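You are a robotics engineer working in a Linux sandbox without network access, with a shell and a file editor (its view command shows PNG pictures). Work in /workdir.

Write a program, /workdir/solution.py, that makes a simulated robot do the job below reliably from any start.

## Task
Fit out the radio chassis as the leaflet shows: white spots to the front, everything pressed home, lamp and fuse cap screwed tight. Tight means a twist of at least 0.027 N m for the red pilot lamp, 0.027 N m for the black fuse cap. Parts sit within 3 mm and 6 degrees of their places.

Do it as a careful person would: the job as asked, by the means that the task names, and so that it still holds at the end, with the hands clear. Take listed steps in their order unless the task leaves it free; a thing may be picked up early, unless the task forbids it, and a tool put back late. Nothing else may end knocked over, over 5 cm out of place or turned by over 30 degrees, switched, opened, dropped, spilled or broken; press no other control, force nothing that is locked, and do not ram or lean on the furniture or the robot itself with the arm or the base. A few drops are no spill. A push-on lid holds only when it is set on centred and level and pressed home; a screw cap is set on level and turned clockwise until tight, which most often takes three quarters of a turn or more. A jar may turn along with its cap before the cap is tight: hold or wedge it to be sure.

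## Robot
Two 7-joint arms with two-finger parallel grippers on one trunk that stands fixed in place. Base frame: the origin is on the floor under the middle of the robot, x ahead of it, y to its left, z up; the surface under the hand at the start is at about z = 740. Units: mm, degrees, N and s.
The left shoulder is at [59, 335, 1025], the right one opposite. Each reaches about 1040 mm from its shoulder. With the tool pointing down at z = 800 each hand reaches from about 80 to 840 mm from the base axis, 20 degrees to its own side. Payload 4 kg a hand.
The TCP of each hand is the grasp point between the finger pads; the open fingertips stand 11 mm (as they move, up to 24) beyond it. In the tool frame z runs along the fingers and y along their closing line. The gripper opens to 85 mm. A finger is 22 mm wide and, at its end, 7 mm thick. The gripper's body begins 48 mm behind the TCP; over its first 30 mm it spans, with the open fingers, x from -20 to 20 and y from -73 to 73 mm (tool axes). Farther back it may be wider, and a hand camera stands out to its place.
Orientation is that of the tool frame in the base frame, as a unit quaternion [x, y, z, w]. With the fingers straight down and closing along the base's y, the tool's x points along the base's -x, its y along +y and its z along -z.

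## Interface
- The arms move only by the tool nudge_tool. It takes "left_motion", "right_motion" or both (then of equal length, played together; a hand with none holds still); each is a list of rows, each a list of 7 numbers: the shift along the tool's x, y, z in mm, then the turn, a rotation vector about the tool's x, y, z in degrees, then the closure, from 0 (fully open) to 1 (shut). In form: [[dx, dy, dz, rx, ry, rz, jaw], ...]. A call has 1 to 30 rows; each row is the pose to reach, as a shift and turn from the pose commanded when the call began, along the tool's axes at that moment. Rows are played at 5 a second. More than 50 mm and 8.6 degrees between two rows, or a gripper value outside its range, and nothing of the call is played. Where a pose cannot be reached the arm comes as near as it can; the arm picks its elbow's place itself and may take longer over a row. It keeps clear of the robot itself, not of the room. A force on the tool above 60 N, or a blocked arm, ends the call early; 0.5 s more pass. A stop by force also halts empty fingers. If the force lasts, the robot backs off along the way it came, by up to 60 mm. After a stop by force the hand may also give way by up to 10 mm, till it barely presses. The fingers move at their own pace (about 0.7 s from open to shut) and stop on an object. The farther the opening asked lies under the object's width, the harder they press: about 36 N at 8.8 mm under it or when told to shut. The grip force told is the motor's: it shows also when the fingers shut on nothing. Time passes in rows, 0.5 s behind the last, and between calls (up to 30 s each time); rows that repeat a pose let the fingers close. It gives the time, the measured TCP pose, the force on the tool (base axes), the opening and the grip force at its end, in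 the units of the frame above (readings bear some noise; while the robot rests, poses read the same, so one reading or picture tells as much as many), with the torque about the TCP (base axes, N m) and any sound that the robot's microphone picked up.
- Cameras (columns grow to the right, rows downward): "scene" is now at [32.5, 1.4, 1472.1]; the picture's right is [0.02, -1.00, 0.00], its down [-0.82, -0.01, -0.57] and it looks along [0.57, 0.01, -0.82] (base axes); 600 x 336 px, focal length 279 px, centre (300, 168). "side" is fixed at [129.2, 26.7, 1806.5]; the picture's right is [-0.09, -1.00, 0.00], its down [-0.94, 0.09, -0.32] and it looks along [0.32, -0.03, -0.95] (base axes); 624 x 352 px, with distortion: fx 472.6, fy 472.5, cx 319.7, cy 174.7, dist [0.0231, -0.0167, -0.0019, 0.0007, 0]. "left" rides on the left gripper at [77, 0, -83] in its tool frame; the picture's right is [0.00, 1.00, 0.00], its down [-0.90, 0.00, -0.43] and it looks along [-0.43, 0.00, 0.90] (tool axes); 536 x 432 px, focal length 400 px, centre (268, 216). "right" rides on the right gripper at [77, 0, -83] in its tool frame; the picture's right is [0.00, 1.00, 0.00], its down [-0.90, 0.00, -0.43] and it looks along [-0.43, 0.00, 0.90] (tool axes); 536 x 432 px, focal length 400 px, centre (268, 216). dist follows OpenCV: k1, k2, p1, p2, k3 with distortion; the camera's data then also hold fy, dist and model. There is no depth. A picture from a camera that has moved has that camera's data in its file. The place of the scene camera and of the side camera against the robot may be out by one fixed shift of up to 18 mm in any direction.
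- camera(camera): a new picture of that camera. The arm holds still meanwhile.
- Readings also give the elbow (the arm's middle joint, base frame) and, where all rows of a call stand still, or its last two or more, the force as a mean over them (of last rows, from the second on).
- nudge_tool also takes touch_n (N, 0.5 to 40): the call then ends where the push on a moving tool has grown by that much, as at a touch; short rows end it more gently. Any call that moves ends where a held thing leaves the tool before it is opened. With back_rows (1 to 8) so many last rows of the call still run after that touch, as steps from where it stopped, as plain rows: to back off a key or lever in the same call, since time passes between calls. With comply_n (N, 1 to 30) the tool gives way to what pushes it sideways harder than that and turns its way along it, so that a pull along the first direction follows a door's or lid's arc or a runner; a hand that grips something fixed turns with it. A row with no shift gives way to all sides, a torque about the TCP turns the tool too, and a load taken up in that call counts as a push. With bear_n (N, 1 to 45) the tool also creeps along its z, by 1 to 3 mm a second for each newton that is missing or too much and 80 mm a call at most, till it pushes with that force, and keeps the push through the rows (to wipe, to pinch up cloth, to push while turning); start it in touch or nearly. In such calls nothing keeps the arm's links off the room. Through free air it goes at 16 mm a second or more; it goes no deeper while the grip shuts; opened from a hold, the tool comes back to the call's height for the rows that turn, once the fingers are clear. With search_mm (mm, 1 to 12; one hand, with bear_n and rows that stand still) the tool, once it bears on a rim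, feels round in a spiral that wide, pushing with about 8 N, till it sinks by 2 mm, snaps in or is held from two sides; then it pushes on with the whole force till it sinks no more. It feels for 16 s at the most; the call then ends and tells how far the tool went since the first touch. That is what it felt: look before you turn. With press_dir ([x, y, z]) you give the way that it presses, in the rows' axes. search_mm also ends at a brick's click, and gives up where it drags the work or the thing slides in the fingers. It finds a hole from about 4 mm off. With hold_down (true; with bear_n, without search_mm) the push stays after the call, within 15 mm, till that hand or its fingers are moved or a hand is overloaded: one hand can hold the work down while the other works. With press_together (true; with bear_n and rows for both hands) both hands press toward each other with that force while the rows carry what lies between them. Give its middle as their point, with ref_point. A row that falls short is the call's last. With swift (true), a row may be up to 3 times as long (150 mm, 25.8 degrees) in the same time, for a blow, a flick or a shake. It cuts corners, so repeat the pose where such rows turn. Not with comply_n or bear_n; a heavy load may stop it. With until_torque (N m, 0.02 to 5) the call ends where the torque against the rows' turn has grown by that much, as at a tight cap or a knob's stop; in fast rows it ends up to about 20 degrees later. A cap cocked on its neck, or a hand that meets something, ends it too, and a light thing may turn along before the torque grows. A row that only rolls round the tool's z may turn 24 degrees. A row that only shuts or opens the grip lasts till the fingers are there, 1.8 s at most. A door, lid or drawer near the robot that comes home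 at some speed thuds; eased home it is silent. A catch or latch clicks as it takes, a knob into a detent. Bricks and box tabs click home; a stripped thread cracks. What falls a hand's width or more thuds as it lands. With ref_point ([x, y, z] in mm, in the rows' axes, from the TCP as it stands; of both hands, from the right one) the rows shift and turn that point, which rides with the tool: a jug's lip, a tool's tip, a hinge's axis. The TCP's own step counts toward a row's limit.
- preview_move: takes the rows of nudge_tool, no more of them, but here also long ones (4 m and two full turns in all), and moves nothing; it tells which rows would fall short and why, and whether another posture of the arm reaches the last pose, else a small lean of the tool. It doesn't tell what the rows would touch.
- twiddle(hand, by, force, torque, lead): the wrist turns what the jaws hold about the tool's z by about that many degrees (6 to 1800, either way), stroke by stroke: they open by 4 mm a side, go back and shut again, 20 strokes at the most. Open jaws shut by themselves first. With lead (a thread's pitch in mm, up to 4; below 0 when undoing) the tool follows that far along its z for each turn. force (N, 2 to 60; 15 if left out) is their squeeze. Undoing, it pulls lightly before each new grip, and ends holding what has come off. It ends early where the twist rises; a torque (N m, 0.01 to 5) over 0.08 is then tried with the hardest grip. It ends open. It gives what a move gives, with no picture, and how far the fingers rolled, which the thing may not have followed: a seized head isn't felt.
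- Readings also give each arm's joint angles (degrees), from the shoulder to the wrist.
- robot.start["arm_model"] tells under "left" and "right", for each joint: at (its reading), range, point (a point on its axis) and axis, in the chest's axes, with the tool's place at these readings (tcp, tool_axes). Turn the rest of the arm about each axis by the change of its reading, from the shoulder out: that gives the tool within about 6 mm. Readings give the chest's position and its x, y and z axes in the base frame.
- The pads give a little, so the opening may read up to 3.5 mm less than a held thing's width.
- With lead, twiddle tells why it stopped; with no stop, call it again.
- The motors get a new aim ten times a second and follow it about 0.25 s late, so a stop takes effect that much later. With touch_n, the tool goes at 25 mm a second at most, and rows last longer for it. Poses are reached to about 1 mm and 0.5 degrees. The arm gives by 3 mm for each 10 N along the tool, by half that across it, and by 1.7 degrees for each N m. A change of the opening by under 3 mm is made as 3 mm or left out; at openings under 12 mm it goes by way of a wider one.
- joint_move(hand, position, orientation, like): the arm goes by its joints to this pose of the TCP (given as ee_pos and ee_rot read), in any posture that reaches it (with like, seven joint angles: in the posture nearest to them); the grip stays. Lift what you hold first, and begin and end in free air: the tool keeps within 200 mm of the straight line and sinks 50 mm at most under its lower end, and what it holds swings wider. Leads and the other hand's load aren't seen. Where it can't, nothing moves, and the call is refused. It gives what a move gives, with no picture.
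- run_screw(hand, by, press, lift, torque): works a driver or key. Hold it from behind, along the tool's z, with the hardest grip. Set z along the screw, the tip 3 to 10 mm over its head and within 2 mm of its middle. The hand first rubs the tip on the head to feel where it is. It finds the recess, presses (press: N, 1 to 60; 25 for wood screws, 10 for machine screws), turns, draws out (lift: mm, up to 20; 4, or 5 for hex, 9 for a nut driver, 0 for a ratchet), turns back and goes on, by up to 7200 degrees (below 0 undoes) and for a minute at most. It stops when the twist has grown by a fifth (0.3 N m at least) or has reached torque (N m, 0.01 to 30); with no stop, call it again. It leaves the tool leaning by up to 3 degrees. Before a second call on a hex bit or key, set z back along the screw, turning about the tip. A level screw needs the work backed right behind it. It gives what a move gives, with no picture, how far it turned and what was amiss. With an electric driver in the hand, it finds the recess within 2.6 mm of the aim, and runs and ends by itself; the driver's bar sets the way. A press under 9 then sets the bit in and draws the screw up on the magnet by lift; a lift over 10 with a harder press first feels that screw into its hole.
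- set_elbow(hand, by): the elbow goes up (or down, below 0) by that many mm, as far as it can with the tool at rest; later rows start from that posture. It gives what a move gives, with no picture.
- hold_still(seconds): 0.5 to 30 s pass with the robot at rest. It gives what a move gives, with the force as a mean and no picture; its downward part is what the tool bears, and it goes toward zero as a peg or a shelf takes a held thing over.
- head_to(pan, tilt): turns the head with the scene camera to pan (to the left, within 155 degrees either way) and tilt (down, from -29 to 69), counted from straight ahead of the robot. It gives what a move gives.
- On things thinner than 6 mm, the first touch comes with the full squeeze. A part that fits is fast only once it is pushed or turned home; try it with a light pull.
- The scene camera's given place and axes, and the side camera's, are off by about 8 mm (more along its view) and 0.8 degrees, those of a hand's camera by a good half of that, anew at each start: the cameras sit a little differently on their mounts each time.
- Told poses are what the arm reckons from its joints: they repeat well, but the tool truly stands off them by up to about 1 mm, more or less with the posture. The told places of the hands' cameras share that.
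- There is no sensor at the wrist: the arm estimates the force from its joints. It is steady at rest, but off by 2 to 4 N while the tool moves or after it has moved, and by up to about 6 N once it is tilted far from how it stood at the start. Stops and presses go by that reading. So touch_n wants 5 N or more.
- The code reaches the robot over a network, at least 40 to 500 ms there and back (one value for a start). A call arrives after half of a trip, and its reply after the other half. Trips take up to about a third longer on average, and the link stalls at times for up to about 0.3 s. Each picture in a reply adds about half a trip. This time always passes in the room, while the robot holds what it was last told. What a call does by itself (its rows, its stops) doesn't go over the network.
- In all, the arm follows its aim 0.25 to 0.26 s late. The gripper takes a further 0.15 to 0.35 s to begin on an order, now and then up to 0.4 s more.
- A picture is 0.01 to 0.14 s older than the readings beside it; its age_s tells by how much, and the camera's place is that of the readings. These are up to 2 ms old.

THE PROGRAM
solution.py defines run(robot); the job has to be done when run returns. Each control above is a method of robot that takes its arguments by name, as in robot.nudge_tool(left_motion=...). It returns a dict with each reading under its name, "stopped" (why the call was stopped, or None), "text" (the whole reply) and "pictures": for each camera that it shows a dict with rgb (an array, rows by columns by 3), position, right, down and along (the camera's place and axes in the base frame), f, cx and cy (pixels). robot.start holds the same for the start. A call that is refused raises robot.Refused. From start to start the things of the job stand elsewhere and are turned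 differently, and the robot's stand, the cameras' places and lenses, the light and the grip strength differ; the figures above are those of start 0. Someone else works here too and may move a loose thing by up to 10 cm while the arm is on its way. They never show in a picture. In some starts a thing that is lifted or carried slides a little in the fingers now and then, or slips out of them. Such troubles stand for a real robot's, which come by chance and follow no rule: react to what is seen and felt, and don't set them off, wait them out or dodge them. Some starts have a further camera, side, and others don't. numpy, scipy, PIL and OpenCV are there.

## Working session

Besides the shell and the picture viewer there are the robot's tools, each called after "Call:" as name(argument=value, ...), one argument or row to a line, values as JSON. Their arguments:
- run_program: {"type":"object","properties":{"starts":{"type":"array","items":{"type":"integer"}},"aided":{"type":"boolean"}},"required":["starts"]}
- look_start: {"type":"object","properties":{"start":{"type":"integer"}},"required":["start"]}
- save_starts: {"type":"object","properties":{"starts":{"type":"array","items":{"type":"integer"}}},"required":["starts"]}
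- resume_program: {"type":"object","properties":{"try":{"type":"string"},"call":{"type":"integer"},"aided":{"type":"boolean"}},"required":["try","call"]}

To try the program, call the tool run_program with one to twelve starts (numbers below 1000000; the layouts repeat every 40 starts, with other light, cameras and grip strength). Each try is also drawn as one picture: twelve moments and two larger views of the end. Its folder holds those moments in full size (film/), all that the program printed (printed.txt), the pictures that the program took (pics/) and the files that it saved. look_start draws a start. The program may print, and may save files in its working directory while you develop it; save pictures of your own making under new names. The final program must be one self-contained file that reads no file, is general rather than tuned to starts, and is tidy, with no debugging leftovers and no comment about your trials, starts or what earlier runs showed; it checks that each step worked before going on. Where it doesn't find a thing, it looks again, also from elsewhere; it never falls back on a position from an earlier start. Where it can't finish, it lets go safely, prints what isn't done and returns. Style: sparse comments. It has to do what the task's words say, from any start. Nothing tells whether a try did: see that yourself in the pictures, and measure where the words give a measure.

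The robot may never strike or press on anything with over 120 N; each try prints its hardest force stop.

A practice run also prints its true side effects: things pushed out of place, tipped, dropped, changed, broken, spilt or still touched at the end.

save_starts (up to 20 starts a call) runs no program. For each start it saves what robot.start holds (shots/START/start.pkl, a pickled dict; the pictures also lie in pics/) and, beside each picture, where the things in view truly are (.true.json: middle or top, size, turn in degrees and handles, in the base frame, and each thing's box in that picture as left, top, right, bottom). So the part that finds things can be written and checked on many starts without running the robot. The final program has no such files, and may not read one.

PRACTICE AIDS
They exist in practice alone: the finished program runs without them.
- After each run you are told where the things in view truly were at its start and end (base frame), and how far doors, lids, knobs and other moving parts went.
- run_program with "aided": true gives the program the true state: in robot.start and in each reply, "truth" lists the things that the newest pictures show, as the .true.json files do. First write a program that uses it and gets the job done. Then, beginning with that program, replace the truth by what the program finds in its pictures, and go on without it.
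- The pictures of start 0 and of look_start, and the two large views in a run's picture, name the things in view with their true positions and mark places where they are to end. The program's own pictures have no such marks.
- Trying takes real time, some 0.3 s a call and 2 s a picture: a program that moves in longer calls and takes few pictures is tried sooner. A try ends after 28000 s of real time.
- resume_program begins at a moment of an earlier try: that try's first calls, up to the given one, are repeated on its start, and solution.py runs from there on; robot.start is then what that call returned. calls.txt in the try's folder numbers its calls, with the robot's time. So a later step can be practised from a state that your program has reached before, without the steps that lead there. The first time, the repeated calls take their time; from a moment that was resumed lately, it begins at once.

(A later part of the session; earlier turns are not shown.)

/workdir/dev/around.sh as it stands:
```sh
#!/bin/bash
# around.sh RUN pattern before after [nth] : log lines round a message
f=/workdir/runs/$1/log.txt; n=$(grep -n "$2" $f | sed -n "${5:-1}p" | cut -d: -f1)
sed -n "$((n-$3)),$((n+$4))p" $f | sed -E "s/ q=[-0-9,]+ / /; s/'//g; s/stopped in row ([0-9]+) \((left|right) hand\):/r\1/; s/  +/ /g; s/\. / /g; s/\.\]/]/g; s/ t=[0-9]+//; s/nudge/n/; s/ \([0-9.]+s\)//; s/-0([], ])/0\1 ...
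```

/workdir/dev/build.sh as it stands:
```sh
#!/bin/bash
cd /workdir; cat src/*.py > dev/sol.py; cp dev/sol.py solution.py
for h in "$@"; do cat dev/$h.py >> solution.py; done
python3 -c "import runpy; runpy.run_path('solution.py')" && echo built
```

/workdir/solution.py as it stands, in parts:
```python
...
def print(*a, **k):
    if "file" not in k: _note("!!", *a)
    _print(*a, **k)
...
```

Call:
run_program(
  starts=[2012,2007,2000,2039],
)

```text
start 2012: the program ran to its end; ended at 1201 s after 544 calls; force stops 0; side effects: none; picture: runs/027_start2012/film.png
truly, at the start (base frame, mm): radio chassis middle [634.0, -34.0, 793.0], turned -103.0 degrees; black fuse cap middle [516.0, -376.0, 762.0], turned -102.0 degrees; red pilot lamp middle [533.0, -298.0, 764.0], turned -102.0 degrees; tuning knob middle [446.0, -321.0, 768.0], turned -102.0 degrees; small radio knob middle [463.0, -242.0, 768.0], turned -102.0 degrees; small radio knob middle [430.0, -399.0, 768.0], turned -102.0 degrees; black crystal holder middle [599.0, 155.0, 750.0], turned 78.0 degrees; orange capacitor middle [644.0, 208.0, 782.0], turned -101.0 degrees; green plug-in coil middle [667.0, 326.0, 778.0], turned -101.0 degrees; yellow plug-in coil middle [655.0, 267.0, 778.0], turned -101.0 degrees; blue plug-in coil middle [679.0, 385.0, 778.0], turned -101.0 degrees; screening can middle [629.0, -277.0, 791.0], turned -102.0 degrees; screening can middle [613.0, -355.0, 791.0], turned -102.0 degrees; screening can middle [596.0, -434.0, 791.0], turned -102.0 degrees; red radio valve middle [846.0, 302.0, 756.0], turned 168.0 degrees; gold radio valve middle [827.0, 192.0, 756.0], turned -87.0 degrees
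truly, at the end (base frame, mm): radio chassis middle [634.0, -34.0, 793.0], turned -103.0 degrees; black fuse cap middle [591.0, -166.0, 809.0], turned -78.0 degrees; red pilot lamp middle [555.0, -74.0, 812.0], turned -79.0 degrees; tuning knob middle [596.0, 100.0, 807.0], turned -70.0 degrees; small radio knob middle [569.0, -15.0, 807.0], turned -77.0 degrees; small radio knob middle [582.0, 39.0, 807.0], turned -60.0 degrees; black crystal holder middle [543.0, -134.0, 803.0], turned 77.0 degrees; orange capacitor middle [608.0, -119.0, 818.0], turned -103.0 degrees; green plug-in coil middle [662.0, 84.0, 813.0], turned -103.0 degrees; yellow plug-in coil middle [646.0, 14.0, 813.0], turned -103.0 degrees; screening can middle [646.0, 14.0, 826.0], turned -73.0 degrees; screening can middle [629.0, -56.0, 826.0], turned -74.0 degrees; screening can middle [662.0, 84.0, 826.0], turned -31.0 degrees; red radio valve middle [727.0, 75.0, 829.0], turned -103.0 degrees; gold radio valve middle [714.0, 16.0, 829.0], turned -103.0 degrees; grey radio valve middle [700.0, -44.0, 834.0], turned -103.0 degrees
All parts are fitted.
real 1790 cpu 41 pics 101

start 2007: the program ran to its end; ended at 1109 s after 497 calls; force stops 0; side effects: none; picture: runs/027_start2007/film.png
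truly, at the start (base frame, mm): radio chassis middle [618.0, 27.0, 793.0], turned -76.0 degrees; black fuse cap middle [659.0, -334.0, 762.0], turned -76.0 degrees; red pilot lamp middle [639.0, -257.0, 764.0], turned -76.0 degrees; tuning knob middle [571.0, -315.0, 768.0], turned -76.0 degrees; small radio knob middle [551.0, -238.0, 768.0], turned -76.0 degrees; small radio knob middle [591.0, -393.0, 768.0], turned -76.0 degrees; black crystal holder middle [356.0, 260.0, 753.0], turned -95.0 degrees; orange capacitor middle [522.0, 240.0, 782.0], turned -76.0 degrees; green plug-in coil middle [508.0, 296.0, 778.0], turned 48.0 degrees; yellow plug-in coil middle [389.0, 150.0, 754.0], turned -123.0 degrees; blue plug-in coil middle [644.0, 420.0, 754.0], turned -30.0 degrees; screening can middle [716.0, -196.0, 791.0], turned -76.0 degrees; screening can middle [736.0, -273.0, 791.0], turned -76.0 degrees; screening can middle [756.0, -351.0, 791.0], turned -76.0 degrees; red radio valve middle [594.0, 320.0, 793.0], turned -76.0 degrees; gold radio valve middle [491.0, 524.0, 756.0], turned 143.0 degrees
truly, at the end (base frame, mm): radio chassis middle [618.0, 27.0, 793.0], turned -76.0 degrees; black fuse cap middle [640.0, -110.0, 809.0], turned -46.0 degrees; red pilot lamp middle [566.0, -44.0, 812.0], turned 21.0 degrees; tuning knob middle [522.0, 128.0, 807.0], turned -37.0 degrees; small radio knob middle [537.0, 68.0, 807.0], turned -45.0 degrees; small radio knob middle [551.0, 14.0, 807.0], turned -28.0 degrees; black crystal holder middle [583.0, -104.0, 804.0], turned 104.0 degrees; orange capacitor middle [634.0, -60.0, 818.0], turned -76.0 degrees; green plug-in coil middle [588.0, 145.0, 813.0], turned -76.0 degrees; yellow plug-in coil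 middle [605.0, 75.0, 813.0], turned -76.0 degrees; blue plug-in coil middle [623.0, 5.0, 813.0], turned -76.0 degrees; screening can middle [605.0, 75.0, 826.0], turned -57.0 degrees; screening can middle [588.0, 145.0, 826.0], turned -38.0 degrees; screening can middle [623.0, 5.0, 826.0], turned -42.0 degrees; red radio valve middle [650.0, 167.0, 829.0], turned -76.0 degrees; gold radio valve middle [665.0, 108.0, 828.0], turned -76.0 degrees
All parts are fitted.
real 1744 cpu 37 pics 89

start 2000: the program ran to its end; ended at 1142 s after 546 calls; force stops 0; side effects: none; picture: runs/027_start2000/film.png
truly, at the start (base frame, mm): radio chassis middle [526.0, -46.0, 793.0], turned -91.0 degrees; black fuse cap middle [479.0, -396.0, 762.0], turned -92.0 degrees; red pilot lamp middle [482.0, -316.0, 764.0], turned -92.0 degrees; tuning knob middle [401.0, -353.0, 768.0], turned -92.0 degrees; small radio knob middle [404.0, -273.0, 768.0], turned -92.0 degrees; small radio knob middle [398.0, -433.0, 768.0], turned -92.0 degrees; black crystal holder middle [519.0, 166.0, 768.0], turned -1.0 degrees; orange capacitor middle [581.0, 255.0, 782.0], turned -1.0 degrees; green plug-in coil middle [461.0, 257.0, 778.0], turned -1.0 degrees; yellow plug-in coil middle [635.0, 237.0, 754.0], turned -170.0 degrees; blue plug-in coil middle [349.0, 273.0, 754.0], turned 3.0 degrees; screening can middle [574.0, -280.0, 791.0], turned -92.0 degrees; screening can middle [571.0, -360.0, 791.0], turned -92.0 degrees; screening can middle [568.0, -440.0, 791.0], turned -92.0 degrees; red radio valve middle [523.0, 346.0, 793.0], turned -1.0 degrees; gold radio valve middle [551.0, 421.0, 756.0], turned 101.0 degrees
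truly, at the end (base frame, mm): radio chassis middle [526.0, -46.0, 793.0], turned -91.0 degrees; black fuse cap middle [511.0, -184.0, 809.0], turned -68.0 degrees; red pilot lamp middle [457.0, -101.0, 812.0], turned 12.0 degrees; tuning knob middle [461.0, 77.0, 807.0], turned -51.0 degrees; small radio knob middle [459.0, 15.0, 807.0], turned -67.0 degrees; small radio knob middle [458.0, -41.0, 807.0], turned -33.0 degrees; black crystal holder middle [457.0, -162.0, 803.0], turned -91.0 degrees; orange capacitor middle [518.0, -134.0, 818.0], turned -91.0 degrees; green plug-in coil middle [529.0, 76.0, 813.0], turned -91.0 degrees; yellow plug-in coil middle [527.0, 4.0, 813.0], turned -91.0 degrees; blue plug-in coil middle [525.0, -68.0, 813.0], turned -91.0 degrees; screening can middle [527.0, 4.0, 826.0], turned -61.0 degrees; screening can middle [529.0, 76.0, 826.0], turned -40.0 degrees; screening can middle [525.0, -68.0, 826.0], turned -51.0 degrees; red radio valve middle [594.0, 80.0, 829.0], turned -91.0 degrees; gold radio valve middle [593.0, 19.0, 829.0], turned -91.0 degrees
tuning knob: the fingers did not close on it
clear valve: its white spot is not to be seen
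All parts are fitted.
real 1840 cpu 57 pics 104

start 2039: the program ran to its end; ended at 1356 s after 537 calls; force stops 0; side effects: none; picture: runs/027_start2039/film.png
truly, at the start (base frame, mm): radio chassis middle [435.0, 37.0, 793.0], turned -89.0 degrees; black fuse cap middle [407.0, -340.0, 762.0], turned -88.0 degrees; red pilot lamp middle [404.0, -260.0, 764.0], turned -88.0 degrees; tuning knob middle [326.0, -303.0, 768.0], turned -88.0 degrees; small radio knob middle [323.0, -223.0, 768.0], turned -88.0 degrees; small radio knob middle [328.0, -383.0, 768.0], turned -88.0 degrees; black crystal holder middle [336.0, 514.0, 750.0], turned -104.0 degrees; orange capacitor middle [392.0, 267.0, 782.0], turned -89.0 degrees; green plug-in coil middle [390.0, 386.0, 778.0], turned -89.0 degrees; yellow plug-in coil middle [391.0, 327.0, 778.0], turned -89.0 degrees; blue plug-in coil middle [389.0, 446.0, 778.0], turned -89.0 degrees; screening can middle [493.0, -218.0, 791.0], turned -88.0 degrees; screening can middle [496.0, -298.0, 791.0], turned -88.0 degrees; screening can middle [498.0, -378.0, 791.0], turned -88.0 degrees; red radio valve middle [563.0, 333.0, 756.0], turned 16.0 degrees; gold radio valve middle [479.0, 448.0, 793.0], turned -89.0 degrees
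truly, at the end (base frame, mm): radio chassis middle [435.0, 37.0, 793.0], turned -89.0 degrees; black fuse cap middle [425.0, -101.0, 809.0], turned -48.0 degrees; red pilot lamp middle [368.0, -20.0, 812.0], turned 7.0 degrees; tuning knob middle [365.0, 158.0, 807.0], turned -34.0 degrees; small radio knob middle [366.0, 96.0, 807.0], turned -49.0 degrees; small radio knob middle [367.0, 40.0, 807.0], turned -27.0 degrees; black crystal holder middle [371.0, -82.0, 804.0], turned 91.0 degrees; orange capacitor middle [431.0, -51.0, 818.0], turned -89.0 degrees; green plug-in coil middle [433.0, 159.0, 813.0], turned -89.0 degrees; yellow plug-in coil middle [434.0, 87.0, 813.0], turned -89.0 degrees; blue plug-in coil middle [436.0, 15.0, 813.0], turned -89.0 degrees; screening can middle [434.0, 87.0, 826.0], turned -64.0 degrees; screening can middle [433.0, 159.0, 826.0], turned -35.0 degrees; screening can middle [436.0, 15.0, 826.0], turned -41.0 degrees; red radio valve middle [499.0, 166.0, 829.0], turned -89.0 degrees; gold radio valve middle [500.0, 105.0, 829.0], turned -89.0 degrees
All parts are fitted.
real 2136 cpu 47 pics 96
```

```bash
cd /workdir && dev/build.sh && cmp solution.py bak/final_13.py && python - <<'E'
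import re,glob
for d in sorted(glob.glob('runs/02[457]*')):
    out=[]
    for l in open(d+'/log.txt'):
        m=re.match(r'#(\d+) t=\d+ ([lr]) (\w+).* p=(\S+) a=(\S+) w=(\S+) F=(\S+) q=\S+(.*)',l)
        if m:
            F=[float(x) for x in m[7].split(',')]
            if sum(f*f for f in F)>48**2: out.append(f'#{m[1]} z={m[4].split(",")[2]} a={m[5]} w={m[6]} F={m[7]}{m[8][:6]};')
    if out: print(d[-4:],*out)
E
dev/around.sh 027_start2000 '!!' 9 0 1; n=$(grep -n 'spot is not' runs/027_start2000/log.txt | cut -d: -f1); sed -n "$((n-32)),$((n+30))p" runs/027_start2000/log.txt | grep "PIC\|spot\|recog" | cut -c1-80 | tr -s ' ' | tr '\n' ';'
```

```text
built
#86 r n11 {touch_n: 8} p=509.4,-183.6,846.1 a=1,0,-44 w=0.0 F=-1,1,2 r10 TOUCH 
#87 r n1 p=510.6,-183.8,881.1 a=1,0,-44 w=0.0 F=0,-1,2 
 plan tuning knob FIT right cost=17 w=37/49 tips=[0 0 3] from [ 401 -353 785][ 0 0 -47] to [461 77 824][0 0 -1]
#88 r n8 p=402.7,-354.4,834.2 a=0,0,-47 w=48.8 F=0,0,1 
#89 PIC26 right
 recognise tuning knob n=1 merit=0.92 at=[ 401 -353 759] lean=0
#90 r n1 p=402.6,-354.4,834.2 a=0,0,-47 w=48.8 F=0,1,1 
#91 r n2 {touch_n: 9} p=402.0,-353.6,784.2 a=0,0,-47 w=48.8 F=2,-2,2 
#92 r n1 p=401.9,-353.5,784.2 a=0,0,-47 w=0.0 F=2,-2,2 
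!! tuning knob: the fingers did not close on it
#399 PIC73 left; recognise clear valve n=1 merit=0.78 at=[464. 352. 746.] lean=1 (0.3s); spot clear valve None;#401 PIC74 left; recognise clear valve n=1 merit=0.81 at=[463. 349. 746.] lean=1 (0.3s); spot clear valve None;#403 PIC75 left; recognise clear valve n=1 merit=0.81 at=[465. 349. 746.] lean=1 (0.3s); spot clear valve None;#406 PIC76 left; recognise clear valve n=1 merit=0.80 at=[463. 350. 746.] lean=1 (0.3s); spot clear valve None;#408 PIC77 left; recognise clear valve n=1 merit=0.77 at=[465. 350. 746.] lean=0 (0.3s); spot clear valve None;#411 PIC78 left; recognise clear valve n=1 merit=0.76 at=[464. 348. 746.] lean=0 (0.3s); spot clear valve None;!! clear valve: its white spot is not to be seen;#415 PIC79 left; recognise clear valve n=1 merit=0.71 at=[464. 350. 746.] lean=0 (0.2s); spot clear valve 4.4;#417 PIC80 left; recognise clear valve n=1 merit=0.68 at=[464. 348. 746.] lean=0 (0.2s); spot clear valve 0.3;#423 PIC81 left; spot clear valve -4.1;#431 PIC82 left; spot clear valve -5.9;
```

```bash
cd /workdir; ls runs/026_start2012/film | tr '\n' ' '; python - <<'E'
import cv2
im=cv2.imread('/workdir/runs/026_start2012/film.png'); print(im.shape); k=1100/im.shape[1]
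cv2.imwrite('/workdir/pics/m.png',cv2.resize(im,None,fx=k,fy=k,interpolation=cv2.INTER_AREA))
for r in ('026','027'):
    L=[l.split() for l in open(f'/workdir/runs/{r}_start2012/calls.txt')]; out=[];n=0
    for l in L:
        if l[-1]=='camera':
            if n>7: out.append(f'{l[0]}:{n}')
            n=0
        else:
            n+=1
            if l[-1]=='joint_move': out.append('J'+l[0])
    print(r,*out)
E
```

```text
00_0s.png 01_20s.png 02_58s.png 03_103s.png 04_202s.png 05_306s.png 06_383s.png 07_473s.png 08_590s.png 09_822s.png 10_1034s.png 11_1268s.png (1000, 1280, 3)
026 71:13 91:13 113:15 150:16 J158 168:8 220:10 241:11 262:11 281:10 312:14 333:14 355:15 399:17 426:9 465:8 488:10 J492 528:8 560:10
027 71:13 91:13 113:15 134:14 158:17 176:9 229:10 249:10 269:10 J288 290:11 311:14 332:14 355:16 384:11 403:9 443:8 467:11 507:8 537:8 J544
```

View /workdir/pics/m.png

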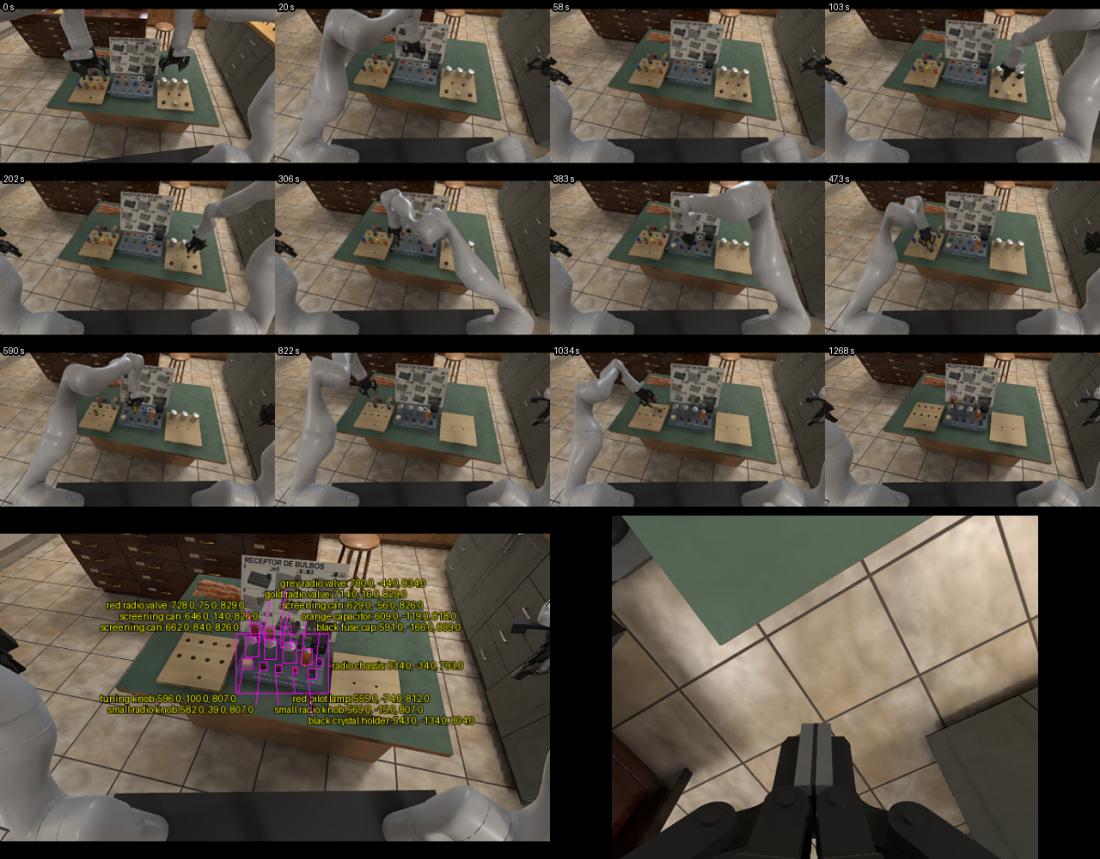

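```bash
cd /workdir && cmp solution.py bak/final_13.py && echo same && wc solution.py && grep -n "open(\|np.load\|pickle\|imwrite\|imread\|truth" solution.py | head; ls; ls dev | head -80; cat dev/ends2.py
```

```text
same
  2077  12751 104796 solution.py
__pycache__
all_truth.txt
bak
dev
pics
runs
shots
solution.py
src
start0
tools_list.py
aim.pkl
around.sh
ba.py
base.py
boards.pkl
build.sh
cal0.pkl
collect.py
drop_a.txt
e20.py
e21.py
e22.py
e23.py
e24.py
e25.py
e26.py
e27.py
e28.py
ed.py
ends.py
ends2.py
geo.py
held.pkl
held.py
ins.py
lg.sh
lib.py
loads.pkl
log.py
meas.py
mk_held.py
mk_loads.py
mk_rec.py
mk_resume.py
mk_spot.py
mock.py
mont.py
pp.sh
recs.pkl
resume.py
screws.py
show.py
sol.py
spots.pkl
stands.py
t18.py
t_aim.py
t_boards.py
t_cal.py
t_col.py
t_comp.py
t_conf.py
t_cross.py
t_drop.py
t_find.py
t_flip.py
t_grey.py
t_grey2.py
t_held.py
t_insp.py
t_leaf.py
t_leaf2.py
t_leaf3.py
t_load.py
t_load0.py
t_load2.py
t_load3.py
t_mem.py
t_plan.py
t_reach.py
t_rec.py
t_spot.py
t_spot2.py
t_survey.py
t_top.py
tmp.py
top.png
twist.py
unwrap.py
upto4.py
"""end check for runs without the log hook"""
from lib import *
I=[]
def pic(f):
    p=json.load(open(f[:-3]+'json')); p['rgb']=cv2.imread(f)[...,::-1]; return p
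for d in dirs(*sys.argv[1:]):
    s=int(d.split('start')[1]); fs=[f for f in sorted(glob.glob(d+'/pics/*.png')) if '/000_' not in f]; Q=[]
    S=pickle.load(open(f'/workdir/shots/{s%40}/start.pkl','rb'))
    class R:
        start=S
        def head_to(s,**k): pass
        def camera(s,camera):
            p=pic(Q.pop(0))
            if camera!='scene':
                T=View(p).told@M; a=getattr(F,camera); a.reply=dict(S); a.reply[camera+'_ee_pos']=T[:3,3]; a.reply[camera+'_ee_rot']=Rotation.from_matrix(T[:3,:3]).as_quat()
            return {'pictures':{camera:p}}
    F=Fitter(R()); M=inverse(View(S['pictures']['left']).told)@F.left.pose
    F.look_round=lambda arm,p,s,count:[F.picture(arm) for _ in range(count)]
    Q[:]=[f for f in fs if 'scene' in f]; F.overview(); side=fs[-1].split('_')[-1][:-4]; arm=getattr(F,side)
    Q[:]=[f for f in fs if side in f]; F.calibrate(arm); Q[:]=fs[-3:]; V=F.look_round(arm,0,0,3); b=F.bench
    for _ in range(2):
        for p in b.parts: p.pose=b.seat(p,p.home); p.fitted=True
        b.chassis.pose=refine_board(b.chassis,b.chassis.pose,V,b.solids([b.leaflet]))[0]
    out=[]
    for p in b.parts[-4:]:
        pose,sp=refine_part(p.shape,p.pose,V,b.solids([p]),(2,2,4,1,1,1)); out.append('%s dz%+.1f xy%.1f (%.2f)'%(p.name[:4],(pose-p.pose)[2,3],np.hypot(*(pose-p.pose)[:2,3]),sp))
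    print(s,*out)
    c=b.parts[-4].centre; v=min(V,key=lambda v:np.linalg.norm(v.project(c)-v.c)); im=cv2.resize(np.clip(v.smooth[...,::-1]*1.2,0,255).astype(np.uint8)[::-1,::-1],(270,218),interpolation=cv2.INTER_AREA); cv2.putText(im,str(s),(2,12),0,.4,(0,255,255),1); I.append(im)
mont(I,4,'/workdir/pics/m.png',1)
```

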